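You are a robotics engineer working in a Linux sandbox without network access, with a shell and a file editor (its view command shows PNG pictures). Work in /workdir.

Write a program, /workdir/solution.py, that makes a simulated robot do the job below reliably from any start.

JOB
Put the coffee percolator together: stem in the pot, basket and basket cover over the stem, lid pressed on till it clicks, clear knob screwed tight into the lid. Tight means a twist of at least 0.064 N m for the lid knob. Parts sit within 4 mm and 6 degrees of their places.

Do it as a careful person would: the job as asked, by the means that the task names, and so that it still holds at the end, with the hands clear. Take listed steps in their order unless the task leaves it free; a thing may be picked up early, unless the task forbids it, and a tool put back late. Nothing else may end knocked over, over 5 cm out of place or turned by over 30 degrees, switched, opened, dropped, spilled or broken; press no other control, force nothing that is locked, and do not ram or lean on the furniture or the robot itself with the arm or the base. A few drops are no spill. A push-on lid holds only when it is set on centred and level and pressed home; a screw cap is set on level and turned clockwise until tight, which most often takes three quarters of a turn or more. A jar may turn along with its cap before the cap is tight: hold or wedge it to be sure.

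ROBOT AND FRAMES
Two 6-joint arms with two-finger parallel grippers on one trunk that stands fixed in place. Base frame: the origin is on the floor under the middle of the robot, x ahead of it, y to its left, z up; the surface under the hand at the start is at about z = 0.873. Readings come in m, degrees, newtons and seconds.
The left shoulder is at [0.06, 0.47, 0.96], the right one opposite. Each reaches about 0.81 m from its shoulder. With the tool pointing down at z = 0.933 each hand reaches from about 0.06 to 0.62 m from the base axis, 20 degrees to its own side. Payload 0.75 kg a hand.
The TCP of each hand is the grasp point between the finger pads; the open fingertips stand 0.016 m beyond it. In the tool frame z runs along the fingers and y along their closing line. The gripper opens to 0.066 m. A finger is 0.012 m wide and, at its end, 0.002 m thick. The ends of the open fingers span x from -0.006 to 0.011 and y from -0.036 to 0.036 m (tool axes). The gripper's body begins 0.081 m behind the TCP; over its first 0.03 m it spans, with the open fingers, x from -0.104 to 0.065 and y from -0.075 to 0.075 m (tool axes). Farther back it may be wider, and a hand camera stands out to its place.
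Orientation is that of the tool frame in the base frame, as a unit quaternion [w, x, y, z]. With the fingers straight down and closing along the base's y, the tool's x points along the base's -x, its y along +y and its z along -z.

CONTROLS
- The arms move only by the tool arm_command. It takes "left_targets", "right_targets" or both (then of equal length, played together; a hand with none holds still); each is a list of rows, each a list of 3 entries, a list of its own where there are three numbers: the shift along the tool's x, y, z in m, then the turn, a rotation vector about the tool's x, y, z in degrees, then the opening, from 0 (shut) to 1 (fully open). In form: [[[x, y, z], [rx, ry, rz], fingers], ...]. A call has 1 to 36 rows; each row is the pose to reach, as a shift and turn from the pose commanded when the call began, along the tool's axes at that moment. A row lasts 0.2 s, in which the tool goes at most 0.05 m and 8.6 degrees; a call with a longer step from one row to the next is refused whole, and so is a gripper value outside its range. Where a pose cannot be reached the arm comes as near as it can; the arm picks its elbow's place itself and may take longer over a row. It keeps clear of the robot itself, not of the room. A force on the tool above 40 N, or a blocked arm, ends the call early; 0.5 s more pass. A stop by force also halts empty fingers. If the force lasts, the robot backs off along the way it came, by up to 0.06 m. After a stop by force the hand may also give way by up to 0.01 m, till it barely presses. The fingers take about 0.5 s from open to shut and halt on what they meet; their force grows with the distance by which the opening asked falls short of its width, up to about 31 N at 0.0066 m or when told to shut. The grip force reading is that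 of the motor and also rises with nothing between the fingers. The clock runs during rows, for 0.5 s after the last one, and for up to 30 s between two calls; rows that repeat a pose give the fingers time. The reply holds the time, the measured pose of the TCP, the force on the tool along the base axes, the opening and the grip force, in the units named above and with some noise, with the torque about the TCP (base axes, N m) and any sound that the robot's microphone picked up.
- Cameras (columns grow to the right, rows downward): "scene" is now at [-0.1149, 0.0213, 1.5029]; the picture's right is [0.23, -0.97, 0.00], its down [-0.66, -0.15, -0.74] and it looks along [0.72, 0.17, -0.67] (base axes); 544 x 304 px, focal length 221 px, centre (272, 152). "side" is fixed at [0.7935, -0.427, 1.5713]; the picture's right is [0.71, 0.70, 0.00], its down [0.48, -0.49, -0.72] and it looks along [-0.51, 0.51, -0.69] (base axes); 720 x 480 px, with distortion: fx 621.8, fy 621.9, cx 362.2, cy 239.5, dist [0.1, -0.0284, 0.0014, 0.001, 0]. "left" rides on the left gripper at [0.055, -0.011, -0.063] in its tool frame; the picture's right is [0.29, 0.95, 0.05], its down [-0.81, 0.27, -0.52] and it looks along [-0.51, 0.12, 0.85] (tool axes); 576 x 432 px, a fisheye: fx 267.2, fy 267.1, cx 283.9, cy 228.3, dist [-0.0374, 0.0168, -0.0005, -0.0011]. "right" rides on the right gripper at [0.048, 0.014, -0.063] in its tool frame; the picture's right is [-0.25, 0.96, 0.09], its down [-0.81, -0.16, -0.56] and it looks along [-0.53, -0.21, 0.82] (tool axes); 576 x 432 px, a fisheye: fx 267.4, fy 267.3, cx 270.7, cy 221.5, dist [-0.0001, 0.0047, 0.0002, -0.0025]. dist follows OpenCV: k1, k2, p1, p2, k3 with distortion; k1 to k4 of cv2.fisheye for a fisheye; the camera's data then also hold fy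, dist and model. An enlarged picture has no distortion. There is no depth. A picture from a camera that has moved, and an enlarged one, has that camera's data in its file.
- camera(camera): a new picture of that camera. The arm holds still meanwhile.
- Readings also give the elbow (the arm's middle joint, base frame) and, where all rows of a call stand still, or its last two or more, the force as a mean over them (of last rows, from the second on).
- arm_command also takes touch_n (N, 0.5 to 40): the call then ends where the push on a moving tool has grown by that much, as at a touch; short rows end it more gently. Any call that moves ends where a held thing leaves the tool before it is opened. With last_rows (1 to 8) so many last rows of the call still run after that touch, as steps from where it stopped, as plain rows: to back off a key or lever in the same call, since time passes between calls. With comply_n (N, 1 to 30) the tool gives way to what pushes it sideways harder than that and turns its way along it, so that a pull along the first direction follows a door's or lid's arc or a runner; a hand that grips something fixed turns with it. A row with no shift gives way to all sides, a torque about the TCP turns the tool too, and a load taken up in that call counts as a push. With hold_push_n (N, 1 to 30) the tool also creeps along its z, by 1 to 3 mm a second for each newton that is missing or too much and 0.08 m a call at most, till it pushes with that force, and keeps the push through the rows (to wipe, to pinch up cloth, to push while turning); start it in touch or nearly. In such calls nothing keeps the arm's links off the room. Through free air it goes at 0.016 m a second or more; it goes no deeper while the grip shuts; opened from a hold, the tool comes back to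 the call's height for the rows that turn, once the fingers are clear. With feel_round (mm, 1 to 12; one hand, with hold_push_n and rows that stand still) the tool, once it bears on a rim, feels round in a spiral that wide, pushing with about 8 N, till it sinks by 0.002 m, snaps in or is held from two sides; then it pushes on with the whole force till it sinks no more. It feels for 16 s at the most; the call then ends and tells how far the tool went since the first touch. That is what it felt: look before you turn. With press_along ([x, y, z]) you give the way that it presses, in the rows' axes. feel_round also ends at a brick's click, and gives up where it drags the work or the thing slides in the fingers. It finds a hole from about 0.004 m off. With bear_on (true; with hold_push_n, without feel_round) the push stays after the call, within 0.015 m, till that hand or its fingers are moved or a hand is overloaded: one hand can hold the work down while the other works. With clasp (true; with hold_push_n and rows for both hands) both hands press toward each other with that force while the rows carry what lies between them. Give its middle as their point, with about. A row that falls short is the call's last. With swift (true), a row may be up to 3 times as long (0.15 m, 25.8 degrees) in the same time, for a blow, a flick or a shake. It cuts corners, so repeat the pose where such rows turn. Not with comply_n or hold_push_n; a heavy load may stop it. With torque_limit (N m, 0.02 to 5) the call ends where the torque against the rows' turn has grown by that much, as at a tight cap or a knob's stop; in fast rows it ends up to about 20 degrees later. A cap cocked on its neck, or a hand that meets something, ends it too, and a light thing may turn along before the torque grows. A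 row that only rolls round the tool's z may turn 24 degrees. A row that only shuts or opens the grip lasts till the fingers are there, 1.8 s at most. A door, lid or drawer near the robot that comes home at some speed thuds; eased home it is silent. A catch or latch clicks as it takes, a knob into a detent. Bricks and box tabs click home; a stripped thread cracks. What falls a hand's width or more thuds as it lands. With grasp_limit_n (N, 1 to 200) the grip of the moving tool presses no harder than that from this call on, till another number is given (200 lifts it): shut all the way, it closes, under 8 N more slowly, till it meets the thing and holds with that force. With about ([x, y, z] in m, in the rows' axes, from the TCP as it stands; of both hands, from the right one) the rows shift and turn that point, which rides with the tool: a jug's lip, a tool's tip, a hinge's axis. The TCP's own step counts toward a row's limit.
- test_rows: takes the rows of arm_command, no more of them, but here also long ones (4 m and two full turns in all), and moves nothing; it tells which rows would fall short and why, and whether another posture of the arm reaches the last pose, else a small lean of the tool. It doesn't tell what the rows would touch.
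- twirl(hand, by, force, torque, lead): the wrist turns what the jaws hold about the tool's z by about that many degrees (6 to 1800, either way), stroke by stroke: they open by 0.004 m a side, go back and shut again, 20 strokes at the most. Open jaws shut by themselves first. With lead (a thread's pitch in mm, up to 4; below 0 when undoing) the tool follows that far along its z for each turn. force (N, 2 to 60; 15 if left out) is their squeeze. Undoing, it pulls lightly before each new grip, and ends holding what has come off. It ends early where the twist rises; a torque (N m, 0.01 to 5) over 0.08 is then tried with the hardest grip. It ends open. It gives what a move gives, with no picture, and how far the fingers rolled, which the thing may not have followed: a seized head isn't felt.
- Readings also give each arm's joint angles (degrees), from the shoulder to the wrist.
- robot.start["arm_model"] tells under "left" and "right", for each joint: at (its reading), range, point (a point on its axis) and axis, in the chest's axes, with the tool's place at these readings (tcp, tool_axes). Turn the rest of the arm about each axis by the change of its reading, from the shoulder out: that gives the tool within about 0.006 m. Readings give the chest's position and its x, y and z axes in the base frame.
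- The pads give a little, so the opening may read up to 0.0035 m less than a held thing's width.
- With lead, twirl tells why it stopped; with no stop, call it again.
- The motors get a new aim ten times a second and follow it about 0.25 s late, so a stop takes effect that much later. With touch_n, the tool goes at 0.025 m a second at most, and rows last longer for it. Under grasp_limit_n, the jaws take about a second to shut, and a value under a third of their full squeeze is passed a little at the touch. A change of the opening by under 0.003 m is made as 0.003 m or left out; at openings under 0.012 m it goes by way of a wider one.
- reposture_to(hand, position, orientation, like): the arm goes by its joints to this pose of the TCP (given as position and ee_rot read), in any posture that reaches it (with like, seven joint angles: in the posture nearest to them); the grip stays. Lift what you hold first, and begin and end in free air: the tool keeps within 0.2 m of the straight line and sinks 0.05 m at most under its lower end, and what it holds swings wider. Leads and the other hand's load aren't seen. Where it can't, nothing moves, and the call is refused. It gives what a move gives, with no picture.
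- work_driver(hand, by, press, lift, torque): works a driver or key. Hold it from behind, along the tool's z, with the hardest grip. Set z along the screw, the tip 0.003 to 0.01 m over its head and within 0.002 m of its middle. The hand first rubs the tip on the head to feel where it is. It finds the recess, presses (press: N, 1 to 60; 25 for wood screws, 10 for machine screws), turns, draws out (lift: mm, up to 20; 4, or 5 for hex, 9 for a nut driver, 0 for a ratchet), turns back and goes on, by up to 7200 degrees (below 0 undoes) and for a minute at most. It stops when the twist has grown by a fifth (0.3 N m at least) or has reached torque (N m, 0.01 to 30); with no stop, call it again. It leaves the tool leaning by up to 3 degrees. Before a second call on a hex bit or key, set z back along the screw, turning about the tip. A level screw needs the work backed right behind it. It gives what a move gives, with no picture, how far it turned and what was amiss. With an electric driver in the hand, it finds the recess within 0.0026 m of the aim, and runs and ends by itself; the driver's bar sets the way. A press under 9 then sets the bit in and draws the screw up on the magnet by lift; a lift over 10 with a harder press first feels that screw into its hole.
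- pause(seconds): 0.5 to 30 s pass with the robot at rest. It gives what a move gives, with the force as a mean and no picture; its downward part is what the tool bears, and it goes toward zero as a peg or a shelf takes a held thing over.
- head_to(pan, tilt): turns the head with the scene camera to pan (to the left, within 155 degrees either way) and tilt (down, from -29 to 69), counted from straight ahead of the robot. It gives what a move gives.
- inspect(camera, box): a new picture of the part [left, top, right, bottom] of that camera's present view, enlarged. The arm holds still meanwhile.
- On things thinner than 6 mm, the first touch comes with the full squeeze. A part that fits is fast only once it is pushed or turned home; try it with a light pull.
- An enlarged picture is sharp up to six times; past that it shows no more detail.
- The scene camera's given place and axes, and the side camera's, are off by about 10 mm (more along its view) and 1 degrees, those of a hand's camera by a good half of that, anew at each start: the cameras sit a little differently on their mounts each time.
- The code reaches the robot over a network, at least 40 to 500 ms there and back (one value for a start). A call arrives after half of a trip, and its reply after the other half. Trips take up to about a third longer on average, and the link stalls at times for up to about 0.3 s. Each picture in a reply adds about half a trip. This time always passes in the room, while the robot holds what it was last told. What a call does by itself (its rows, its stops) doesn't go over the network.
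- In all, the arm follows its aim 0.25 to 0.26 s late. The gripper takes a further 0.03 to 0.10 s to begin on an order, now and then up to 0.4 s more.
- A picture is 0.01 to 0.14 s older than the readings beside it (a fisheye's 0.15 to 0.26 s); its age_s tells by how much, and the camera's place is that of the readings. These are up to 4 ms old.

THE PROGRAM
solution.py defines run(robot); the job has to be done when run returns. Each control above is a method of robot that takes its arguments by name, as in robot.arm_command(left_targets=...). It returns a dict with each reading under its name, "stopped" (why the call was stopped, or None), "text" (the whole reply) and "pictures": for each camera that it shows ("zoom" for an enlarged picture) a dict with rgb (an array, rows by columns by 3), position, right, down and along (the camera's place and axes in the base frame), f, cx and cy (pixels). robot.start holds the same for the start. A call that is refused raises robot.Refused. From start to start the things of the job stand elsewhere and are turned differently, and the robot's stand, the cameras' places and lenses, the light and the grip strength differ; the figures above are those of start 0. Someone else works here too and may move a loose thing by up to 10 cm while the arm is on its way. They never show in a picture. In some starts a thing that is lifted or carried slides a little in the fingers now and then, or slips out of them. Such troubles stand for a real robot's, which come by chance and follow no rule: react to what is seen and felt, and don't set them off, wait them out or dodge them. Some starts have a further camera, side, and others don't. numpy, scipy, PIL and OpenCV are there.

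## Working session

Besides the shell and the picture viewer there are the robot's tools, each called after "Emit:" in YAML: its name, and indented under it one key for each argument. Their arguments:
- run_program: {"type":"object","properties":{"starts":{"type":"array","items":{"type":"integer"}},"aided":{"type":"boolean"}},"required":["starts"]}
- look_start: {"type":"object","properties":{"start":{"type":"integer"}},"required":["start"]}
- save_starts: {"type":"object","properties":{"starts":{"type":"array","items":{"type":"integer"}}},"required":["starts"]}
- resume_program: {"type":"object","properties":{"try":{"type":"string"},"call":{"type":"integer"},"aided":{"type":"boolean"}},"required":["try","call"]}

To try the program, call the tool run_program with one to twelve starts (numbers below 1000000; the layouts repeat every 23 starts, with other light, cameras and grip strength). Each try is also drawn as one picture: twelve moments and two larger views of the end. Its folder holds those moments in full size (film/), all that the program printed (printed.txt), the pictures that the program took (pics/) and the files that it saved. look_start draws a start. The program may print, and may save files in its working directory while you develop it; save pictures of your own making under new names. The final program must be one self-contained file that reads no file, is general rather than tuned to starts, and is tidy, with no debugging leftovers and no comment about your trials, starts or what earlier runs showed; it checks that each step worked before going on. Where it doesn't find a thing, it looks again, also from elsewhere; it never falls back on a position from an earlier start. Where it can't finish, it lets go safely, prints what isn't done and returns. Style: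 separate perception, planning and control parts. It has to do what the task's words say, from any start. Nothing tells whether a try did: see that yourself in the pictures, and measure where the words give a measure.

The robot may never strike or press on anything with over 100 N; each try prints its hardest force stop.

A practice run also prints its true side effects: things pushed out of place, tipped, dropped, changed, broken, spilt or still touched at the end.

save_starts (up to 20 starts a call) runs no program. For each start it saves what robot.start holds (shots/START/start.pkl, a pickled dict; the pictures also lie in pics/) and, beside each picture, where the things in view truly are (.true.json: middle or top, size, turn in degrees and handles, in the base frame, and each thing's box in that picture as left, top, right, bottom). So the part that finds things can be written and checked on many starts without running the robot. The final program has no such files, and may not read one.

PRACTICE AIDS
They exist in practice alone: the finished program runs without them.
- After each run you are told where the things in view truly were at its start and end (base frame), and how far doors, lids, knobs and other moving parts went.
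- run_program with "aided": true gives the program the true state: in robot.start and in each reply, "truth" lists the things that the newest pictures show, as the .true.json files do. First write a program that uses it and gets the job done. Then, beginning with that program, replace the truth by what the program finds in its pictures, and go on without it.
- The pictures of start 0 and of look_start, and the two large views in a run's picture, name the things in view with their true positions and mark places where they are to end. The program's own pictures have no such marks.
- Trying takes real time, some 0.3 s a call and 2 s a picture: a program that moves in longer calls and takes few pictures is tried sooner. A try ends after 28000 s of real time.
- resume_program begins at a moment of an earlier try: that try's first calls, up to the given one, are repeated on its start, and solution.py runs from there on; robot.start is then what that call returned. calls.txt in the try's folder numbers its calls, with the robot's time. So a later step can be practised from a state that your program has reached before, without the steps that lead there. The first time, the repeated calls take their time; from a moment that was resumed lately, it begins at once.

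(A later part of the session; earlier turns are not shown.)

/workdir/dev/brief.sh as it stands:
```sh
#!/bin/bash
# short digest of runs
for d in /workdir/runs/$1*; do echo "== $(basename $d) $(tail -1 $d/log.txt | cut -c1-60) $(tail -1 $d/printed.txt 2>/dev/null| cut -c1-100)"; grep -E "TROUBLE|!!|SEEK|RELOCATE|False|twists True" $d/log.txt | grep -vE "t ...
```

Emit:
run_program:
  starts: [162,163,164,165,166,167,168,169,170,171,172,173]

```text
start 162: the program ran to its end; ended at 312 s after 150 calls; force stops 0; side effects: none; picture: runs/054_start162/film.png
truly, at the start (base frame, m): percolator pot middle [0.497, 0.04, 0.939], turned -78.0 degrees; percolator stem middle [0.366, 0.245, 0.943], turned 49.0 degrees; percolator basket middle [0.499, 0.213, 0.892], turned -107.0 degrees; basket cover middle [0.381, 0.106, 0.879], turned -98.0 degrees; percolator lid middle [0.474, -0.181, 0.886], turned 72.0 degrees; lid knob middle [0.341, -0.021, 0.884], turned 35.0 degrees; dial middle [0.644, 0.181, 0.917], turned to 0.0 degrees (shut 0.0, open 355.0); kitchen timer middle [0.644, 0.181, 0.886], turned -112.0 degrees; tea bag middle [0.596, -0.203, 0.872]; utensil drawer middle [0.472, -0.019, 0.739], slid to 0.0 (shut 0.0, open 0.36); tea bag middle [0.587, -0.267, 0.872]
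truly, at the end (base frame, m): percolator pot middle [0.502, 0.064, 0.939], turned -78.0 degrees; percolator stem middle [0.498, 0.077, 0.947], turned 150.0 degrees; percolator basket middle [0.398, -0.085, 0.892], turned -95.0 degrees; basket cover middle [0.381, 0.106, 0.879], turned -98.0 degrees; percolator lid middle [0.474, -0.181, 0.886], turned 72.0 degrees; lid knob middle [0.341, -0.021, 0.884], turned 35.0 degrees; tea bag middle [0.587, -0.267, 0.872]; enamel mug middle [0.61, -0.515, 0.906], turned -135.0 degrees; enamel mug middle [0.645, -0.355, 0.906], turned 107.0 degrees
truly, parts that move: dial turns from 0 (shut) to 355 (open) degrees: 0 at the start, 0 to 0 on the way, 0 at the end; utensil drawer slides from 0 (shut) to 360 (open) mm: 0 at the start, 0 to 0 on the way, 0 at the end
Not done: the basket is not fitted; the cover is not fitted; the lid is not fitted; the knob is not fitted; the knob is not screwed tight; the pot is not where it was expected

start 163: the program ran to its end; ended at 653 s after 305 calls; force stops 0; side effects: none; picture: runs/054_start163/film.png
truly, at the start (base frame, m): percolator pot middle [0.553, 0.04, 0.932], turned -3.0 degrees; percolator stem middle [0.405, -0.035, 0.936], turned 153.0 degrees; percolator basket middle [0.446, -0.172, 0.885], turned -169.0 degrees; basket cover middle [0.54, 0.166, 0.872], turned 134.0 degrees; percolator lid middle [0.389, 0.167, 0.879], turned -94.0 degrees; lid knob middle [0.435, 0.05, 0.876], turned 48.0 degrees; tea bag middle [0.579, -0.207, 0.865]; wooden spoon middle [0.366, 0.115, 0.709], turned -96.0 degrees; tea bag middle [0.567, -0.271, 0.865]; utensil drawer middle [0.437, -0.014, 0.732], slid to 0.0278 (shut 0.0, open 0.36)
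truly, at the end (base frame, m): percolator pot middle [0.5, 0.241, 0.932], turned -33.0 degrees; percolator stem middle [0.489, 0.248, 0.94], turned 155.0 degrees; percolator basket middle [0.489, 0.248, 0.955], turned -104.0 degrees; basket cover middle [0.489, 0.249, 0.983], turned 105.0 degrees; percolator lid middle [0.489, 0.249, 1.011], turned -102.0 degrees; lid knob middle [0.489, 0.249, 1.035], turned -110.0 degrees; enamel mug middle [0.562, -0.356, 0.899], turned 128.0 degrees; tea bag middle [0.567, -0.271, 0.865]; enamel mug middle [0.598, -0.531, 0.899], turned -156.0 degrees
truly, parts that move: utensil drawer slides from 0 (shut) to 360 (open) mm: 27.8 at the start, 27.8 to 27.8 on the way, 27.8 at the end; dial turns from 0 (shut) to 355 (open) degrees: 0 at the start, 0 to 0 on the way, 0 at the end

start 164: the program ran to its end; ended at 600 s after 303 calls; force stops 0; side effects: none; picture: runs/054_start164/film.png
truly, at the start (base frame, m): percolator pot middle [0.577, -0.025, 0.932], turned -55.0 degrees; percolator stem middle [0.398, 0.201, 0.936], turned -91.0 degrees; percolator basket middle [0.434, -0.217, 0.886], turned 180.0 degrees; basket cover middle [0.416, 0.07, 0.873], turned 126.0 degrees; percolator lid middle [0.52, 0.132, 0.88], turned -54.0 degrees; lid knob middle [0.408, -0.025, 0.878], turned 103.0 degrees; utensil drawer middle [0.429, -0.069, 0.734], slid to 0.0525 (shut 0.0, open 0.36); tea strainer middle [0.352, -0.245, 0.725], turned -86.0 degrees; wooden spoon middle [0.353, 0.057, 0.71], turned -94.0 degrees
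truly, at the end (base frame, m): percolator pot middle [0.408, 0.155, 0.932], turned -66.0 degrees; percolator stem middle [0.403, 0.166, 0.94], turned -74.0 degrees; percolator basket middle [0.403, 0.166, 0.955], turned 86.0 degrees; basket cover middle [0.403, 0.166, 0.983], turned 128.0 degrees; percolator lid middle [0.403, 0.167, 1.01], turned -29.0 degrees; lid knob middle [0.403, 0.167, 1.035], turned -11.0 degrees; enamel mug middle [0.576, -0.415, 0.903], turned 127.0 degrees; tea bag middle [0.593, -0.325, 0.866]
truly, parts that move: utensil drawer slides from 0 (shut) to 360 (open) mm: 52.5 at the start, 52.5 to 52.5 on the way, 52.5 at the end; dial turns from 0 (shut) to 355 (open) degrees: 0 at the start, 0 to 0 on the way, 0 at the end

start 165: the program ran to its end; ended at 325 s after 96 calls; force stops 0; side effects: none; picture: runs/054_start165/film.png
truly, at the start (base frame, m): percolator pot middle [0.513, 0.063, 0.941], turned -94.0 degrees; percolator stem middle [0.324, 0.269, 0.945], turned 164.0 degrees; percolator basket middle [0.456, 0.29, 0.896], turned -93.0 degrees; basket cover middle [0.37, 0.173, 0.884], turned -68.0 degrees; percolator lid middle [0.382, -0.037, 0.89], turned 97.0 degrees; lid knob middle [0.307, 0.115, 0.888], turned -174.0 degrees; dial middle [0.609, 0.268, 0.922], turned to 0.0 degrees (shut 0.0, open 355.0); tea bag middle [0.582, -0.113, 0.877]; kitchen timer middle [0.609, 0.268, 0.891], turned -82.0 degrees; tea bag middle [0.582, -0.178, 0.877]; enamel mug middle [0.571, -0.268, 0.912], turned 158.0 degrees; utensil drawer middle [0.434, 0.053, 0.744], slid to 0.0 (shut 0.0, open 0.36)
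truly, at the end (base frame, m): percolator pot middle [0.513, 0.063, 0.941], turned -94.0 degrees; percolator stem middle [0.334, 0.334, 0.945], turned 165.0 degrees; percolator basket middle [0.456, 0.29, 0.896], turned -93.0 degrees; basket cover middle [0.37, 0.173, 0.884], turned -68.0 degrees; percolator lid middle [0.382, -0.037, 0.89], turned 97.0 degrees; lid knob middle [0.307, 0.115, 0.888], turned -174.0 degrees; enamel mug middle [0.571, -0.268, 0.912], turned 158.0 degrees; dial middle [0.609, 0.268, 0.922], turned to 0.0 degrees (shut 0.0, open 355.0); kitchen timer middle [0.609, 0.268, 0.891], turned -82.0 degrees; enamel mug middle [0.638, -0.42, 0.912], turned -127.0 degrees
truly, parts that move: dial turns from 0 (shut) to 355 (open) degrees: 0 at the start, 0 to 0 on the way, 0 at the end; utensil drawer slides from 0 (shut) to 360 (open) mm: 0 at the start, 0 to 0 on the way, 0 at the end
Not done: the stem is not fitted; the basket is not fitted; the cover is not fitted; the lid is not fitted; the knob is not fitted; the knob is not screwed tight; the stem is not where it was expected

start 166: the program ran to its end; ended at 640 s after 310 calls; force stops 0; side effects: none; picture: runs/054_start166/film.png
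truly, at the start (base frame, m): percolator pot middle [0.528, 0.037, 0.933], turned -106.0 degrees; percolator stem middle [0.436, 0.288, 0.937], turned -75.0 degrees; percolator basket middle [0.52, 0.21, 0.889], turned -7.0 degrees; basket cover middle [0.413, 0.187, 0.877], turned -100.0 degrees; percolator lid middle [0.46, -0.127, 0.883], turned -49.0 degrees; lid knob middle [0.69, 0.124, 0.881], turned 13.0 degrees; tea strainer middle [0.364, -0.144, 0.731], turned -87.0 degrees; wooden spoon middle [0.369, 0.157, 0.714], turned -95.0 degrees; utensil drawer middle [0.444, 0.03, 0.738], slid to 0.0545 (shut 0.0, open 0.36); tea bag middle [0.616, -0.164, 0.871]; tea bag middle [0.606, -0.228, 0.871]
truly, at the end (base frame, m): percolator pot middle [0.387, 0.14, 0.933], turned -132.0 degrees; percolator stem middle [0.396, 0.148, 0.94], turned -125.0 degrees; percolator basket middle [0.395, 0.148, 0.954], turned -46.0 degrees; basket cover middle [0.396, 0.148, 0.981], turned -159.0 degrees; percolator lid middle [0.396, 0.149, 1.007], turned -53.0 degrees; lid knob middle [0.396, 0.149, 1.03], turned 19.0 degrees; enamel mug middle [0.573, -0.333, 0.905], turned 177.0 degrees; enamel mug middle [0.605, -0.518, 0.905], turned -95.0 degrees
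truly, parts that move: utensil drawer slides from 0 (shut) to 360 (open) mm: 54.5 at the start, 54.5 to 54.5 on the way, 54.5 at the end; dial turns from 0 (shut) to 355 (open) degrees: 0 at the start, 0 to 0 on the way, 0 at the end

start 167: the program ran to its end; ended at 482 s after 242 calls; force stops 0; side effects: none; picture: runs/054_start167/film.png
truly, at the start (base frame, m): percolator pot middle [0.498, 0.128, 0.941], turned -147.0 degrees; percolator stem middle [0.336, 0.286, 0.945], turned 45.0 degrees; percolator basket middle [0.38, -0.108, 0.895], turned -155.0 degrees; basket cover middle [0.343, 0.113, 0.882], turned -111.0 degrees; percolator lid middle [0.454, 0.288, 0.889], turned 155.0 degrees; lid knob middle [0.416, 0.018, 0.887], turned 58.0 degrees; dial middle [0.562, 0.286, 0.92], turned to 0.0 degrees (shut 0.0, open 355.0); kitchen timer middle [0.562, 0.286, 0.89], turned -48.0 degrees; tea bag middle [0.58, -0.092, 0.876]; tea bag middle [0.583, -0.157, 0.876]; utensil drawer middle [0.423, 0.065, 0.743], slid to 0.0 (shut 0.0, open 0.36); enamel mug middle [0.605, -0.253, 0.91], turned 151.0 degrees
truly, at the end (base frame, m): percolator pot middle [0.36, 0.154, 0.941], turned -167.0 degrees; percolator stem middle [0.371, 0.157, 0.949], turned -5.0 degrees; percolator basket middle [0.371, 0.157, 0.964], turned -155.0 degrees; basket cover middle [0.371, 0.157, 0.992], turned -83.0 degrees; percolator lid middle [0.372, 0.157, 1.018], turned 116.0 degrees; lid knob middle [0.372, 0.157, 1.043], turned -80.0 degrees; dial middle [0.562, 0.286, 0.92], turned to 0.0 degrees (shut 0.0, open 355.0); kitchen timer middle [0.562, 0.286, 0.89], turned -48.0 degrees; enamel mug middle [0.605, -0.253, 0.91], turned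 151.0 degrees; dish brush middle [0.61, 0.396, 0.891], turned 6.0 degrees
truly, parts that move: dial turns from 0 (shut) to 355 (open) degrees: 0 at the start, 0 to 0 on the way, 0 at the end; utensil drawer slides from 0 (shut) to 360 (open) mm: 0 at the start, 0 to 0 on the way, 0 at the end

start 168: the program ran to its end; ended at 662 s after 316 calls; force stops 0; side effects: none; picture: runs/054_start168/film.png
truly, at the start (base frame, m): percolator pot middle [0.594, 0.05, 0.936], turned 95.0 degrees; percolator stem middle [0.38, 0.285, 0.94], turned 175.0 degrees; percolator basket middle [0.515, 0.287, 0.89], turned 92.0 degrees; basket cover middle [0.412, 0.024, 0.877], turned -62.0 degrees; percolator lid middle [0.433, -0.188, 0.884], turned -14.0 degrees; lid knob middle [0.464, 0.205, 0.881], turned 10.0 degrees; tea bag middle [0.594, -0.16, 0.87]; wooden spoon middle [0.335, 0.15, 0.714], turned -92.0 degrees; tea strainer middle [0.343, -0.152, 0.73], turned -84.0 degrees; utensil drawer middle [0.415, 0.026, 0.737], slid to 0.0528 (shut 0.0, open 0.36); tea bag middle [0.586, -0.225, 0.87]
truly, at the end (base frame, m): percolator pot middle [0.435, 0.221, 0.936], turned 62.0 degrees; percolator stem middle [0.428, 0.21, 0.944], turned 30.0 degrees; percolator basket middle [0.428, 0.21, 0.959], turned 84.0 degrees; basket cover middle [0.428, 0.21, 0.987], turned -100.0 degrees; percolator lid middle [0.43, 0.21, 1.014], turned -29.0 degrees; lid knob middle [0.43, 0.21, 1.038], turned 71.0 degrees; enamel mug middle [0.619, -0.517, 0.906], turned -133.0 degrees
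truly, parts that move: utensil drawer slides from 0 (shut) to 360 (open) mm: 52.8 at the start, 52.8 to 52.8 on the way, 52.8 at the end; dial turns from 0 (shut) to 355 (open) degrees: 0 at the start, 0 to 0 on the way, 0 at the end; linen drawer slides from 0 (shut) to 360 (open) mm: 0 at the start, 0 to 0 on the way, 0 at the end

start 169: the program ran to its end; ended at 540 s after 290 calls; force stops 0; side effects: none; picture: runs/054_start169/film.png
truly, at the start (base frame, m): percolator pot middle [0.508, 0.014, 0.931], turned -56.0 degrees; percolator stem middle [0.353, 0.227, 0.935], turned 62.0 degrees; percolator basket middle [0.351, -0.061, 0.888], turned -163.0 degrees; basket cover middle [0.358, 0.095, 0.876], turned -69.0 degrees; percolator lid middle [0.449, 0.192, 0.882], turned 175.0 degrees; lid knob middle [0.38, -0.173, 0.88], turned -49.0 degrees; dial middle [0.604, 0.182, 0.914], turned to 0.0 degrees (shut 0.0, open 355.0); kitchen timer middle [0.604, 0.182, 0.884], turned -79.0 degrees; utensil drawer middle [0.467, -0.046, 0.737], slid to 0.0 (shut 0.0, open 0.36); tea bag middle [0.613, -0.214, 0.87]
truly, at the end (base frame, m): percolator pot middle [0.357, 0.085, 0.931], turned -63.0 degrees; percolator stem middle [0.351, 0.095, 0.939], turned 129.0 degrees; percolator basket middle [0.352, 0.095, 0.953], turned -132.0 degrees; basket cover middle [0.352, 0.095, 0.979], turned -115.0 degrees; percolator lid middle [0.352, 0.096, 1.005], turned 173.0 degrees; lid knob middle [0.352, 0.096, 1.028], turned 46.0 degrees
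truly, parts that move: dial turns from 0 (shut) to 355 (open) degrees: 0 at the start, 0 to 0 on the way, 0 at the end; utensil drawer slides from 0 (shut) to 360 (open) mm: 0 at the start, 0 to 0 on the way, 0 at the end; spray bottle trigger turns from 0 (shut) to 20 (open) degrees: -0 at the start, -0 to -0 on the way, -0 at the end

start 170: the program ran to its end; ended at 518 s after 280 calls; force stops 0; side effects: none; picture: runs/054_start170/film.png
truly, at the start (base frame, m): percolator pot middle [0.517, 0.013, 0.929], turned 13.0 degrees; percolator stem middle [0.408, 0.26, 0.932], turned -48.0 degrees; percolator basket middle [0.371, -0.096, 0.885], turned -57.0 degrees; basket cover middle [0.346, 0.086, 0.873], turned -112.0 degrees; percolator lid middle [0.479, 0.167, 0.88], turned 75.0 degrees; lid knob middle [0.369, -0.006, 0.878], turned -88.0 degrees; dial middle [0.61, 0.226, 0.912], turned to 0.0 degrees (shut 0.0, open 355.0); tea bag middle [0.607, -0.127, 0.867]; kitchen timer middle [0.61, 0.226, 0.881], turned -65.0 degrees; tea bag middle [0.61, -0.192, 0.867]; utensil drawer middle [0.452, 0.031, 0.734], slid to 0.0 (shut 0.0, open 0.36)
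truly, at the end (base frame, m): percolator pot middle [0.355, 0.093, 0.929], turned -15.0 degrees; percolator stem middle [0.343, 0.097, 0.936], turned -113.0 degrees; percolator basket middle [0.343, 0.098, 0.95], turned -53.0 degrees; basket cover middle [0.343, 0.097, 0.976], turned -159.0 degrees; percolator lid middle [0.343, 0.097, 1.002], turned 38.0 degrees; lid knob middle [0.343, 0.097, 1.025], turned 134.0 degrees; dial middle [0.61, 0.226, 0.912], turned to 0.0 degrees (shut 0.0, open 355.0)
truly, parts that move: dial turns from 0 (shut) to 355 (open) degrees: 0 at the start, 0 to 0 on the way, 0 at the end; utensil drawer slides from 0 (shut) to 360 (open) mm: 0 at the start, 0 to 0 on the way, 0 at the end

start 171: the program ran to its end; ended at 620 s after 291 calls; force stops 0; side effects: none; picture: runs/054_start171/film.png
truly, at the start (base frame, m): percolator pot middle [0.52, 0.052, 0.931], turned -31.0 degrees; percolator stem middle [0.325, 0.275, 0.935], turned 1.0 degrees; percolator basket middle [0.44, 0.271, 0.884], turned -62.0 degrees; basket cover middle [0.374, 0.006, 0.871], turned -66.0 degrees; percolator lid middle [0.474, -0.186, 0.878], turned 52.0 degrees; lid knob middle [0.403, 0.348, 0.876], turned 129.0 degrees; dial middle [0.585, 0.278, 0.909], turned to 0.0 degrees (shut 0.0, open 355.0); tea bag middle [0.606, -0.093, 0.865]; tea bag middle [0.613, -0.158, 0.865]; kitchen timer middle [0.585, 0.278, 0.879], turned -78.0 degrees; utensil drawer middle [0.444, 0.058, 0.732], slid to 0.0 (shut 0.0, open 0.36)
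truly, at the end (base frame, m): percolator pot middle [0.418, 0.175, 0.931], turned -58.0 degrees; percolator stem middle [0.411, 0.184, 0.939], turned -46.0 degrees; percolator basket middle [0.41, 0.184, 0.954], turned -105.0 degrees; basket cover middle [0.41, 0.184, 0.983], turned -102.0 degrees; percolator lid middle [0.41, 0.185, 1.01], turned 73.0 degrees; lid knob middle [0.41, 0.185, 1.035], turned 171.0 degrees; dial middle [0.585, 0.278, 0.909], turned to 0.0 degrees (shut 0.0, open 355.0); kitchen timer middle [0.585, 0.278, 0.879], turned -78.0 degrees
truly, parts that move: dial turns from 0 (shut) to 355 (open) degrees: 0 at the start, 0 to 0 on the way, 0 at the end; utensil drawer slides from 0 (shut) to 360 (open) mm: 0 at the start, 0 to 0 on the way, 0 at the end; linen drawer slides from 0 (shut) to 360 (open) mm: 0 at the start, 0 to 0 on the way, 0 at the end

start 172: the program ran to its end; ended at 414 s after 228 calls; force stops 0; side effects: none; picture: runs/054_start172/film.png
truly, at the start (base frame, m): percolator pot middle [0.487, 0.106, 0.929], turned 25.0 degrees; percolator stem middle [0.344, 0.253, 0.932], turned 73.0 degrees; percolator basket middle [0.46, 0.27, 0.885], turned 105.0 degrees; basket cover middle [0.319, 0.072, 0.873], turned -177.0 degrees; percolator lid middle [0.409, -0.07, 0.879], turned -120.0 degrees; lid knob middle [0.401, 0.204, 0.877], turned -81.0 degrees; dial middle [0.571, 0.314, 0.911], turned to 0.0 degrees (shut 0.0, open 355.0); kitchen timer middle [0.571, 0.314, 0.881], turned -59.0 degrees; enamel mug middle [0.592, -0.288, 0.903], turned -146.0 degrees; utensil drawer middle [0.439, 0.074, 0.734], slid to 0.0 (shut 0.0, open 0.36); pepper shaker middle [0.647, 0.334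, 0.907], turned -93.0 degrees; salt shaker middle [0.67, 0.269, 0.909], turned -70.0 degrees
truly, at the end (base frame, m): percolator pot middle [0.356, 0.09, 0.929], turned -11.0 degrees; percolator stem middle [0.344, 0.092, 0.936], turned 10.0 degrees; percolator basket middle [0.344, 0.092, 0.95], turned 38.0 degrees; basket cover middle [0.344, 0.092, 0.977], turned 173.0 degrees; percolator lid middle [0.344, 0.092, 1.002], turned -145.0 degrees; lid knob middle [0.344, 0.092, 1.025], turned 20.0 degrees; dial middle [0.571, 0.314, 0.911], turned to 0.0 degrees (shut 0.0, open 355.0); kitchen timer middle [0.571, 0.314, 0.881], turned -59.0 degrees; enamel mug middle [0.592, -0.288, 0.903], turned -146.0 degrees; pepper shaker middle [0.647, 0.334, 0.907], turned -93.0 degrees
truly, parts that move: dial turns from 0 (shut) to 355 (open) degrees: 0 at the start, 0 to 0 on the way, 0 at the end; utensil drawer slides from 0 (shut) to 360 (open) mm: 0 at the start, 0 to 0 on the way, 0 at the end

start 173: the program ran to its end; ended at 675 s after 328 calls; force stops 0; side effects: none; picture: runs/054_start173/film.png
truly, at the start (base frame, m): percolator pot middle [0.507, 0.025, 0.933], turned 138.0 degrees; percolator stem middle [0.313, 0.249, 0.937], turned -12.0 degrees; percolator basket middle [0.375, -0.201, 0.887], turned 11.0 degrees; basket cover middle [0.326, 0.03, 0.875], turned 18.0 degrees; percolator lid middle [0.429, 0.235, 0.881], turned -11.0 degrees; lid knob middle [0.519, -0.09, 0.879], turned 26.0 degrees; dial middle [0.553, 0.215, 0.913], turned to 0.0 degrees (shut 0.0, open 355.0); kitchen timer middle [0.553, 0.215, 0.882], turned -102.0 degrees; tea bag middle [0.581, -0.182, 0.868]; utensil drawer middle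 [0.434, -0.016, 0.735], slid to 0.0 (shut 0.0, open 0.36); tea bag middle [0.581, -0.247, 0.868]
truly, at the end (base frame, m): percolator pot middle [0.345, 0.137, 0.933], turned 92.0 degrees; percolator stem middle [0.345, 0.123, 0.941], turned -54.0 degrees; percolator basket middle [0.345, 0.123, 0.956], turned -10.0 degrees; basket cover middle [0.345, 0.123, 0.984], turned -10.0 degrees; percolator lid middle [0.346, 0.125, 1.01], turned -73.0 degrees; lid knob middle [0.346, 0.125, 1.035], turned 88.0 degrees; enamel mug middle [0.566, -0.392, 0.905], turned 169.0 degrees; dial middle [0.553, 0.215, 0.913], turned to 0.0 degrees (shut 0.0, open 355.0); kitchen timer middle [0.553, 0.215, 0.882], turned -102.0 degrees; tea bag middle [0.581, -0.247, 0.868]
truly, parts that move: dial turns from 0 (shut) to 355 (open) degrees: 0 at the start, 0 to 0 on the way, 0 at the end; utensil drawer slides from 0 (shut) to 360 (open) mm: 0 at the start, 0 to 0 on the way, 0 at the end
```

```bash
cd /workdir && dev/brief.sh 054 8
```

```text
== 054_start162 [150 312s] END Not done: the basket is not fitted; the cover is not fitted; the lid is not fitted; the knob is not 
[101 201s] TROUBLE the pot is not where it was expected
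[101 201s] SEEK  pot
[101 201s] SEEK_IN_POT  pot
[101 201s]   face False
[109 219s] TROUBLE the pot is not where it was expected
[109 219s] SEEK  pot
[109 219s] SEEK_IN_POT  pot
[109 219s]   face False
== 054_start163 [305 653s] END 
[45 127s] TROUBLE the cover is not where it was expected
[47 132s] SEEK  cover
[302 645s]   twists True 27 [11, 11, 12, 10, 11, 7, 13, 6, 7, 12, 12, 12, 11, 17, 29, 25]
== 054_start164 [303 600s] END 
[300 592s]   twists True 24 [15, 11, 9, 7, 7, 10, 7, 7, 9, 7, 6, 8, 10, 10, 19, 24]
== 054_start165 [96 325s] END Not done: the stem is not fitted; the basket is not fitted; the cover is not fitted; the lid is not 
[42 92s] SEEK  stem
[46 108s] TROUBLE the stem is not where it was expected
[48 113s] SEEK  stem
[55 135s] TROUBLE the stem is not where it was expected
[57 139s] SEEK  stem
[64 193s] TROUBLE the stem is not where it was expected
[66 197s] SEEK  stem
[75 263s] TROUBLE the stem is not where it was expected
== 054_start166 [310 640s] END 
[306 628s]   twists True 31 [8, 13, 12, 11, 6, 10, 13, 9, 14, 13, 11, 10, 10, 18, 31, 32]
== 054_start167 [242 482s] END 
[239 474s]   twists True 25 [7, 4, 6, 10, 7, 7, 10, 5, 11, 9, 10, 8, 11, 13, 24, 30]
== 054_start168 [316 662s] END 
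[313 652s]   twists True 33 [8, 7, 9, 5, 9, 8, 11, 10, 7, 6, 8, 7, 8, 18, 21, 28]
== 054_start169 [290 540s] END 
[287 530s]   twists True 33 [7, 9, 10, 9, 11, 11, 10, 10, 11, 9, 8, 4, 10, 10, 20, 25]
== 054_start170 [280 518s] END 
[53 125s] TROUBLE the fingers have not got hold of the pot
[72 157s] TROUBLE the stem is not where it was expected
[74 161s] SEEK  stem
[196 370s]   lower False miss [-0.8  1.1 -6.1] depth 7.5 q [ 51.3  16.6  73.1   6.1  82.  -36.8]
[277 509s]   twists True 26 [9, 8, 9, 7, 9, 9, 6, 6, 9, 6, 8, 7, 9, 6, 20, 28]
== 054_start171 [291 620s] END 
[288 610s]   twists True 33 [8, 13, 8, 10, 9, 7, 8, 12, 8, 11, 10, 9, 4, 19, 26, 35]
== 054_start172 [228 414s] END 
[224 402s]   twists True 31 [12, 8, 5, 8, 8, 11, 8, 6, 11, 6, 7, 6, 4, 15, 26, 28]
== 054_start173 [328 675s] END 
[325 666s]   twists True 35 [5, 8, 6, 7, 7, 9, 6, 9, 8, 7, 10, 7, 10, 17, 27, 25]
```

```bash
cd /workdir; ls runs | tail -20; wc -l src/*.py; cat runs/054_start162/log.txt | cut -c1-260 | tail -120
```

```text
050_start145
050_start146
050_start149
050_start152
050_start155
051_start142
052_start145
053_start152
054_start162
054_start163
054_start164
054_start165
054_start166
054_start167
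054_start168
054_start169
054_start170
054_start171
054_start172
054_start173
   103 src/a_geometry.py
   195 src/b_shapes.py
   205 src/c_vision.py
   112 src/d_calibration.py
   175 src/e_search.py
   107 src/f_eyes.py
   142 src/f_world.py
    84 src/g_kinematics.py
   168 src/h_paths.py
   317 src/i_plans.py
   156 src/j_arm.py
   120 src/k_hand.py
   254 src/l_skills.py
   147 src/m_crew.py
   189 src/n_job.py
  2474 total
[12 18s]   fingers 0.77
[12 18s] FACE left [367.5 236.3 947.9] stem
[14 22s]   v1 stem sc 0.75 sh 0.87 lk 1.28 r50 d [-12.   14.9  -6.3] tilt [ 2.5 -0.2]
[15 22s]   v2 cover sc 0.75 sh 0.97 lk 1.31 r37 d [-4.3  0.2  0.4] tilt [0.2 0.1]
[16 22s]   v3 basket sc 0.93 sh 0.99 lk 1.61 r29 d [-1.4  0.   0.3] tilt [ 0. -0.]
[16 22s] FACE left [386.3 111.3 879.9] cover
[18 30s]   v4 cover sc 0.80 sh 1.00 lk 1.39 r24 d [0.9 1.6 1.4] tilt [ 0.8 -0.1]
[18 30s] FACE left [506.1 214.5 892.9] basket
[20 35s]   v5 basket sc 0.89 sh 1.00 lk 1.55 r18 d [-0.6  0.3 -0.1] tilt [0.1 0.4]
[21 35s]   v6 pot sc 0.82 sh 1.00 lk 1.34 r20 d [-0.4 -0.5  1.3] tilt [-0.1  0.3]
[21 35s] FACE left [501.3  54.1 939.1] pot
[24 45s]   v7 pot sc 0.87 sh 0.81 lk 1.44 r20 d [ 1.2  0.4 -0.1] tilt [-0.2  0.2]
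[25 45s]   v8 stem sc 0.70 sh 0.81 lk 1.24 r15 d [ 1.1 -0.8 -0.4] tilt [-0.1  0.3]
[26 45s]   v9 cover sc 0.59 sh 0.78 lk 1.20 r16 d [-1.1 -1.6 -4.3] tilt [-0.1  1.5]
[26 45s] FACE left [375.  245.2 939.9] stem
[28 51s]   v10 stem sc 0.61 sh 0.96 lk 1.11 r15 d [ 0.4 -0.2  0.5] tilt [0.1 0.1]
[28 51s] FACE left [388.5 107.1 876.3] cover
[30 56s]   v11 cover sc 0.77 sh 1.00 lk 1.40 r16 d [-0.2 -0.6  0.8] tilt [0. 0.]
[31 56s]   v12 basket sc 0.82 sh 0.77 lk 1.48 r16 d [-0.7 -1.   1.1] tilt [ 0. -0.]
[32 56s]   v13 pot sc 0.84 sh 0.76 lk 1.39 r19 d [-0.3 -0.1  0.6] tilt [-0.1 -0.2]
[37 65s]   v14 find knob scene rests 1 lk 1.50 [350.2 -20.7 861.9] 1.00
[37 65s] FACE left [347.7 -20.6 880.1] knob
[39 77s]   v15 examine knob sc 0.74 sh 1.00 [348.3 -20.5 880.1] tilt 1 way 17
[44 96s]   v16 cover sc 0.90 sh 1.00 lk 1.43 r8 d [ 4.1  0.5 -5. ] tilt [-0.5 -0.4]
[44 96s]   v17 stem sc 0.87 sh 1.00 lk 1.30 r8 d [-2.2 -0.7  2.4] tilt [0.1 0.2]
[44 96s]   v18 basket sc 0.85 sh 1.00 lk 1.36 r8 d [0.4 0.2 0. ] tilt [-0.5  0.4]
[44 96s]   v19 lid sc 0.87 sh 1.00 lk 1.41 r8 d [-1.5  0.5  1.6] tilt [0.1 0.1]
[44 96s]   v20 pot sc 0.82 sh 0.96 lk 1.30 r8 d [ 0.3  0.3 -0.6] tilt [0.  0.1]
[44 96s] DRAW_POT left [508.   76.  865.5]
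[44 96s] TAKE left pot
[46 107s]   v21 pot sc 0.89 sh 0.49 lk 1.48 r15 d [-0.1  0.3  0.1] tilt [-0.1  0.1]
[47 109s]   settle [0.6 1.7 0.4]
[50 113s]   settle [ 0.5 -0.   0.4]
[52 115s]   took gap 3.9 pitch 30 q [ 44.8  28.   64.7   9.9  60.5 -18.2]
[55 120s] LET_GO left
[58 124s]   v22 pot sc 0.87 sh 0.47 lk 1.45 r20 d [-0.   0.7  0.1] tilt [-0.1  0. ]
[58 124s] TAKE left stem
[60 131s]   v23 stem sc 0.80 sh 0.27 lk 0.00 r15 d [-0.3 -0.3  0.7] tilt [0.2 0.4]
[61 133s]   settle [-0.4 -0.3  1.5]
[64 137s]   settle [0.5 0.2 0.8]
[66 140s]   took gap 6.3 pitch 45 q [  16.4   19.1   85.4   38.8  103.5 -125.6]
[68 141s]   v24 stem sc 0.90 sh 0.24 lk 0.00 r8 d [-0.6 -0.6  0.7] tilt [0.6 0.4]
[68 141s] SET_IN left stem
[71 151s]   v25 pot sc 0.92 sh 0.48 lk 1.52 r15 d [ 0.8 -0.1 -0.2] tilt [-0. -0.]
[71 151s]   aim [  0.    0.  139.7] potz -0.1
[72 151s]   v26 stem sc 0.81 sh 0.24 lk 0.00 r8 d [ 0.8 -0.7 -1. ] tilt [-0.4  0.2]
[74 155s]   v27 stem sc 0.85 sh 0.24 lk 0.00 r8 d [0.3 0.2 0.3] tilt [-0.3  0. ]
[79 164s]   settle [0.5 0.8 1.4]
[83 168s]   settle [-0.1  0.3  1.3]
[86 172s]   lower True miss [-2.4  2.6 -4.3] depth 136.1 q [41.2 19.6 83.1 -1.2 34.7  2.3]
[86 172s] LET_GO left
[88 177s] SEATED left stem
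[89 177s]   v28 pot sc 0.94 sh 0.52 lk 1.55 r15 d [ 0.6 -0.6  0.3] tilt [0.1 0. ]
[90 177s]   v29 stem sc 0.75 sh 0.24 lk 0.00 r8 d [-2.5  1.2  0.6] tilt [ 0.3 -0.1]
[90 177s]   seated stem True
[90 177s] TAKE left basket
[92 183s]   v30 basket sc 0.90 sh 0.94 lk 1.55 r15 d [-0.5  0.6 -0.1] tilt [0.  0.1]
[93 185s]   settle [-1.6  0.9 -0.4]
[94 187s]   settle [ 0.2  0.4 -0.3]
[96 190s]   took gap 12.8 pitch 35 q [ 19.1  21.3  96.1  40.2  47.7 -75.3]
[98 191s]   v31 basket sc 0.88 sh 0.68 lk 1.52 r8 d [-0.2 -0.1  0.3] tilt [ 0.5 -0.1]
[98 191s] SET_IN left basket
[101 201s]   v32 pot sc 0.76 sh 0.08 lk 0.00 r15 d [ 0.4  0.3 -0.2] tilt [0.  0.4]
[101 201s] TROUBLE the pot is not where it was expected
[101 201s] RECOVER 
[101 201s] SEEK  pot
[101 201s] SEEK_IN_POT  pot
[101 201s] FACE left [508.2  76.9 935.5] pot
[101 201s]   face False
[102 201s]   v33 find pot left rests 1 None
[107 209s]   v34 find pot scene rests 1 lk 1.29 [508.4  76.2 865.1] 1.00
[107 209s] SET_IN left basket
[109 219s]   v35 pot sc 0.73 sh 0.08 lk 0.00 r15 d [ 0.5  0.7 -0.2] tilt [0.1 0. ]
[109 219s] TROUBLE the pot is not where it was expected
[109 219s] RECOVER 
[109 219s] SEEK  pot
[109 219s] SEEK_IN_POT  pot
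[109 219s] FACE left [508.3  76.3 935.3] pot
[109 219s]   face False
[110 219s]   v36 find pot left rests 1 None
[115 227s]   v37 find pot scene rests 1 lk 1.29 [508.4  76.2 865.1] 1.00
[115 227s] SET_IN left basket
[117 236s]   v38 pot sc 0.74 sh 0.07 lk 0.00 r15 d [ 0.6  0.4 -0.3] tilt [ 0.1 -0.1]
[117 236s] TROUBLE the pot is not where it was expected
[117 236s] RECOVER 
[117 236s] SEEK  pot
[117 236s] SEEK_IN_POT  pot
[117 236s] FACE left [508.3  76.3 935.3] pot
[117 236s]   face False
[118 236s]   v39 find pot left rests 1 None
[123 244s]   v40 find pot scene rests 1 lk 1.28 [508.4  76.2 865.1] 1.00
[123 244s] SET_IN left basket
[125 253s]   v41 pot sc 0.73 sh 0.07 lk 0.00 r15 d [ 1.4  0.2 -0.6] tilt [-0.  -0.7]
[125 253s] TROUBLE the pot is not where it was expected
[125 253s] RECOVER 
[125 253s] SEEK  pot
[125 253s] SEEK_IN_POT  pot
[125 253s] FACE left [508.3  76.3 935.3] pot
[125 253s]   face False
[126 253s]   v42 find pot left rests 1 None
[131 262s]   v43 find pot scene rests 1 lk 1.29 [508.4  76.2 865.1] 1.00
[131 262s] SET_IN left basket
[133 271s]   v44 pot sc 0.53 sh 0.09 lk 0.00 r15 d [ 0.5  0.9 -0.6] tilt [0.2 0.1]
[133 271s] TROUBLE the pot is not where it was expected
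[133 271s] RECOVER 
[133 271s] SEEK  pot
[133 271s] SEEK_IN_POT  pot
[133 271s] FACE left [508.3  76.3 935.3] pot
[133 271s]   face False
[134 271s]   v45 find pot left rests 1 None
[139 279s]   v46 find pot scene rests 1 lk 1.29 [508.4  76.2 865.1] 1.00
[139 279s] SET_IN left basket
[141 288s]   v47 pot sc 0.71 sh 0.08 lk 0.00 r15 d [0.1 1.5 0.5] tilt [-0.   0.4]
[141 288s] TROUBLE the pot is not where it was expected
[141 288s] PUT_ASIDE 
[141 288s] SET_DOWN left [404.  -84.  865.5]
[143 294s]   v48 basket sc 0.91 sh 0.70 lk 1.57 r8 d [-0.2  0.1 -0.5] tilt [ 0.1 -0.1]
[144 296s] LET_GO left
[147 301s]   v49 basket sc 0.91 sh 0.94 lk 1.57 r15 d [-0.1  0.4  0.7] tilt [0. 0.]
[150 312s] END
```

```bash
cd /workdir; cat src/k_hand.py src/m_crew.py
```

```text
# ---------------------------------------------------------------------------
# Control: going places and looking
# ---------------------------------------------------------------------------

class Scout:
    """An arm with its camera: goes places and looks at parts."""

    def __init__(self, robot, world, arm):
        self.world, self.arm, self.calibration = world, arm, world.calibration
        self.camera = Camera(robot, arm.side, world.calibration, arm)
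        self.planner = Planner(world, arm)
        self.rest = self.planner.rest
        self.load, self.held, self.calibrated = None, None, False

    def go(self, goals):
        """Goes to the first of the goals that there is a clear way to; tells whether there was one."""
        arm = self.arm
        pilot = self.planner.pilot(max(arm.gap, arm.opening), self.held)
        route = next(filter(None, (pilot.route(arm.tool, goal) for goal in goals)), None)
        if route:
            arm.follow([arm.joints_for(pose) for pose in route], 0.02 if self.held else 0.035)
        return bool(route)

    def travel(self, *goals):
        if not self.go(goals):
            raise Trouble(f"the {self.arm.side} arm has no clear way")

    def parked(self):
        return norm(self.arm.tool.p - self.rest.p) < 0.04

    def park(self):
        if not self.parked():
            turned = [Pose(self.rest.p, turn(UP * angle) @ self.arm.tool.R) for angle in (0, 0.7, -0.7, 1.5, -1.5)]
            self.travel(*(turned if self.held else [self.rest]))

    def face(self, target, but, earlier=(), distances=(0.2, 0.25, 0.3)):
        """Goes to where the camera shows a point, if there is such a place; tells whether there is."""
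        views = self.planner.viewpoints(self.camera.mount, target, distances, self.world.neighbours(but), earlier)
        there = not self.load and self.go(itertools.islice(views, 6))
        if there and self.arm.opening < FULL_GAP:
            self.arm.grip(FULL_GAP)
        return there

    def own_screens(self, but=None):
        """What of the hand and its load may hide a part."""
        tool = self.arm.tool
        fingers = [Block(tool.to_world(corners), 1.5 * MM) for corners in finger_corners(self.arm.gap)]
        return fingers + ([Body(self.held.shape, tool @ self.held.pose)] if self.load not in (None, but) else [])

    def screens(self, but):
        return self.own_screens(but) + self.world.screens(but)

    def shows(self, name):
        """Whether the middle of a part is in open view."""
        eye, body = self.camera.pose, self.world.body(name)
        middle = body.at(body.shape.pivot)
        return (angle_between(eye.axis, middle - eye.p) < 33 * DEG
                and not hidden(middle[None], eye.p, self.screens(name))[0])

    def sight(self, name, reach, pose=None, tilt=3 * DEG):
        """Takes a picture of where a part should be; returns it with the sighting, or with None."""
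        guess = Body(self.world.shape(name), pose or self.world.poses[name])
        shot, screens = self.camera.look([guess], 0.7 * reach), self.screens(name)
        sighting = locate(shot, guess, screens, reach, tilt)
        return shot, sighting if sighting.sure() else None

    def check_place(self, name, reach=0.015):
        """Looks at a part from here, and returns how far it is from where it was believed to be."""
        world, believed = self.world, self.world.poses[name]
        sighting = self.sight(world.landmark(name)[0], reach)[1]
        if not sighting or angle_between(sighting.pose.axis, believed.axis) > 10 * DEG:
            raise Missing(name)
        world.note(name, sighting)
        return norm(world.poses[name].p - believed.p)

    def examine(self, name, place, tilts, reach):
        """Takes a picture of a part that may rest within reach of a place; returns it with the sighting."""
        guesses = [Body(self.world.shape(name), rest.shifted(place)) for rest in self.world.rests(name, tilts)]
        shot, screens = self.camera.look(guesses, reach), self.screens(name)
        sightings = [locate(shot, guess, screens, reach, 5 * DEG) for guess in guesses]
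        least = min(0.35, 0.7 * max(one.shown for one in sightings))
        return shot, max((one for one in sightings if one.shown >= least), key=Sighting.merit)

    def identify(self, name, lead, tilts):
        """Goes for a close look at a place on the counter; returns the sighting if that part is there."""
        earlier = []
        while len(earlier) < 4 and self.face(lead, name, earlier):
            shot, sighting = self.examine(name, self.world.standing(lead).p, tilts, 0.016)
            if not sighting.unmistakable():
                return None
            if name == "basket" and sighting.pose.axis[2] < 0.5:
                sighting = right_way_round(shot, sighting, self.screens(name))
            if sighting:
                return sighting
            earlier.append(self.arm.q)
        return None

    def calibrate(self, views):
        """Calibrates camera and arm on the fingers, and on the standing parts as seen from several sides."""
        world, calibration, earlier = self.world, self.calibration, []
        for gap in (0.03, FULL_GAP):
            self.arm.grip(gap)
            self.camera.calibrate_mount()
        names = [name for name in ["pot", *world.loose()] if world.stands(world.poses[name]) and name != "knob"]
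        names.sort(key=lambda name: self.planner.reach(world.poses[name].p))
        near = [name for name in names if self.planner.reach(world.poses[name].p) < 0.75] or names[:1]
        for name in set(names) - set(calibration.marks):
            calibration.add_mark(name, world.poses[name].p, known=True)
        for first in itertools.islice(itertools.cycle(near), views):
            if not self.face(world.body(first).middle, first, earlier, (0.22, 0.28)):
                continue
            earlier.append(self.arm.q)
            for name in [first] + [name for name in names if name != first and self.shows(name)][:2]:
                doubt = self.camera.doubt(world.poses[name].p)
                shot, sighting = self.sight(name, np.clip(3.5 * doubt, 0.015, 0.05))
                if sighting and sighting.shown > 0.55 and likeness(shot, sighting, self.screens(name)) > 1:
                    calibration.add_standing(name, shot, sighting)
                    world.adopt_marks()
        calibration.marks.clear()
        self.calibrated = True
# ---------------------------------------------------------------------------
# Control: finding the parts with the head and both hands
# ---------------------------------------------------------------------------

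class Crew:
    """The head and both hands. The left hand does the work, and the right one helps."""

    def __init__(self, robot):
        chains = {side: Chain(robot.start, side) for side in ("left", "right")}
        self.robot, self.calibration = robot, Calibration(chains, counter=0.87)
        self.world = World(self.calibration)
        self.hands = [Hand(robot, self.world, Arm(robot, side, self.calibration)) for side in chains]
        self.worker, self.helper = self.hands
        self.head, self.first_view = Camera(robot, "scene", self.calibration), None

    def middle(self):
        """The middle of the counter that the arms reach."""
        return np.array([0.45, 0.05, self.world.counter])

    def ready(self, hand):
        """Has the other hand get out of the way, and this one calibrated."""
        for other in self.hands:
            if other is not hand:
                other.park()
        if not hand.calibrated:
            hand.calibrate(6 if hand is self.worker else 4)
        return hand

    def nearest_hand(self, point):
        far = self.worker.planner.reach(point) > 0.72 > self.helper.planner.reach(point)
        return self.ready(self.helper if far else self.worker)

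    def survey(self):
        """Finds the parts and the free room, and calibrates the cameras and the working arm."""
        if not self.first_view:
            self.look_over()
        self.ready(self.worker)
        for name in ORDER:
            if name not in self.world.poses:
                self.chart()
                self.seek_on_counter(name, thorough=False)
        self.chart()

    def look_over(self):
        """Finds the opaque parts from the head."""
        for hand in self.hands:
            hand.arm.follow([hand.arm.joints_for(hand.rest)], 0.04)
        for pan, tilt in ((5, 45), (15, 42), (-10, 42)):
            self.robot.head_to(pan=pan, tilt=tilt)
            self.head.adopt(self.head.picture())
            view, found = self.head.overview(), {}
            for name in ("pot", "stem", "lid", "basket", "cover"):
                if sighting := find(view, SHAPES[name], [Pose()], self.middle(), 0.45, [*found.values()], 0.08):
                    found[name] = sighting
            if "pot" in found:
                break
        else:
            raise Trouble("the pot cannot be found")
        for name, sighting in found.items():
            self.calibration.add_mark(name, sighting.pose.p)
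            self.calibration.add_standing(name, view, sighting)
        self.world.adopt_marks()
        self.first_view = view
        self.chart()

    def chart(self):
        """Reads the pot's handle and the bare counter off the first view, as it is calibrated by now."""
        world, view = self.world, self.first_view
        view.pose = self.head.pose
        world.handle = find_handle(view, world.body("pot"), world.neighbours("pot"), world.handle)
        world.worktop = Worktop(view, world.counter, list(map(world.body, world.poses)), world.screens())

    def strayed(self):
        """The opaque parts that the head does not show where they are believed to be."""
        for hand in self.hands:
            hand.park()
        world, view = self.world, self.head.overview()
        return {name for name in set(world.poses) - {"knob"}
                if not locate(view, world.body(name), world.screens(name), 0.008).sure()}

    def seek(self, name, thorough):
        """Finds a part anew, first where it was last; tells whether it did."""
        return (self.world.in_pot(name) and self.seek_in_pot(name)
                or self.seek_on_counter(name, thorough) or self.seek_in_pot(name))

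    def seek_in_pot(self, name):
        """Looks in and on the pot from two sides. A knob lost over the pot is left to be felt for in the lid."""
        world, hand, earlier = self.world, self.ready(self.worker), []
        rim, seat = world.body("pot").top, world.seat(name).p
        while name not in ("pot", "knob") and len(earlier) < 2:
            earlier.append(hand.arm.q)
            if not hand.face(rim, "pot", earlier):
                continue
            rests = world.rests(name, [0, *LEANS])
            perched = find(hand.camera.wide(), world.shape(name), rests, rim, 0.05, hand.screens(name), 0.02)
            inside = hand.examine(name, seat + UP * 0.01, [0, *LEANS], 0.03)[1]
            sighting = max(perched or inside, inside, key=Sighting.merit)
            if sighting.unmistakable() and sighting.pose.p[2] > seat[2] - (0.03 if name == "stem" else 0.008):
                world.put(name, sighting.pose)
                return True
        return name == "knob" and world.in_pot(name)

    def seek_on_counter(self, name, thorough):
        world = self.world
        for view, screens, middle, reach in self.search_views(name):
            screens = screens + world.neighbours(name)
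            if sighting := next(filter(None, self.make_out(name, thorough, view, screens, middle, reach)), None):
                world.note(name, sighting)
                if name == "pot":
                    world.handle = find_handle(view, world.body("pot"), screens, world.handle)
                return True
        return False

    def search_views(self, name):
        """Views in which to look for a part: near where it was, from the head, then from above the counter."""
        world = self.world
        if name in world.poses:
            middle = world.body(name).middle
            hand = self.nearest_hand(middle)
            hand.face(middle, name, [hand.arm.q], (0.24, 0.3))
            yield hand.camera.wide(), hand.own_screens(), world.standing(middle).p, 0.15
        for hand in self.hands:
            hand.park()
        yield self.head.overview(), [], self.middle(), 0.45
        for spot in self.worker.planner.search_spots(name, self.head.pose.p):
            hand = self.nearest_hand(spot)
            if hand.face(spot + UP * 0.015, name, distances=(0.24, 0.3, 0.36)):
                yield hand.camera.wide(), hand.own_screens(), spot, 0.15

    def make_out(self, name, thorough, view, screens, middle, reach):
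        """Follows up what may be that part in a view, and yields a sighting or None for each lead.

        A thorough search, as for anything clear, is also for a fallen part, and takes a close look at each lead.
        """
        world = self.world
        landmark, height = world.landmark(name)
        shape = world.shape(landmark)
        if name == "pot" or not (thorough or shape.clear):
            yield find(view, shape, [Pose(UP * height)], middle, reach, screens, 0.02)
            return
        for tilts in [[0]] if shape.clear else [[0], FALLEN[name], LEANS]:
            hit = find(view, shape, world.rests(name, tilts), middle, reach, screens, 0.02)
            leads = [Body(shape, resting_pose(hit, world.counter)).middle] if hit else []
            if shape.clear:
                leads += list(world.worktop.oddities(view, screens, middle, reach, shape.radius))
            for lead in leads:
                yield self.nearest_hand(lead).identify(name, lead, sorted({0, *tilts, *FALLEN[name]}))
```

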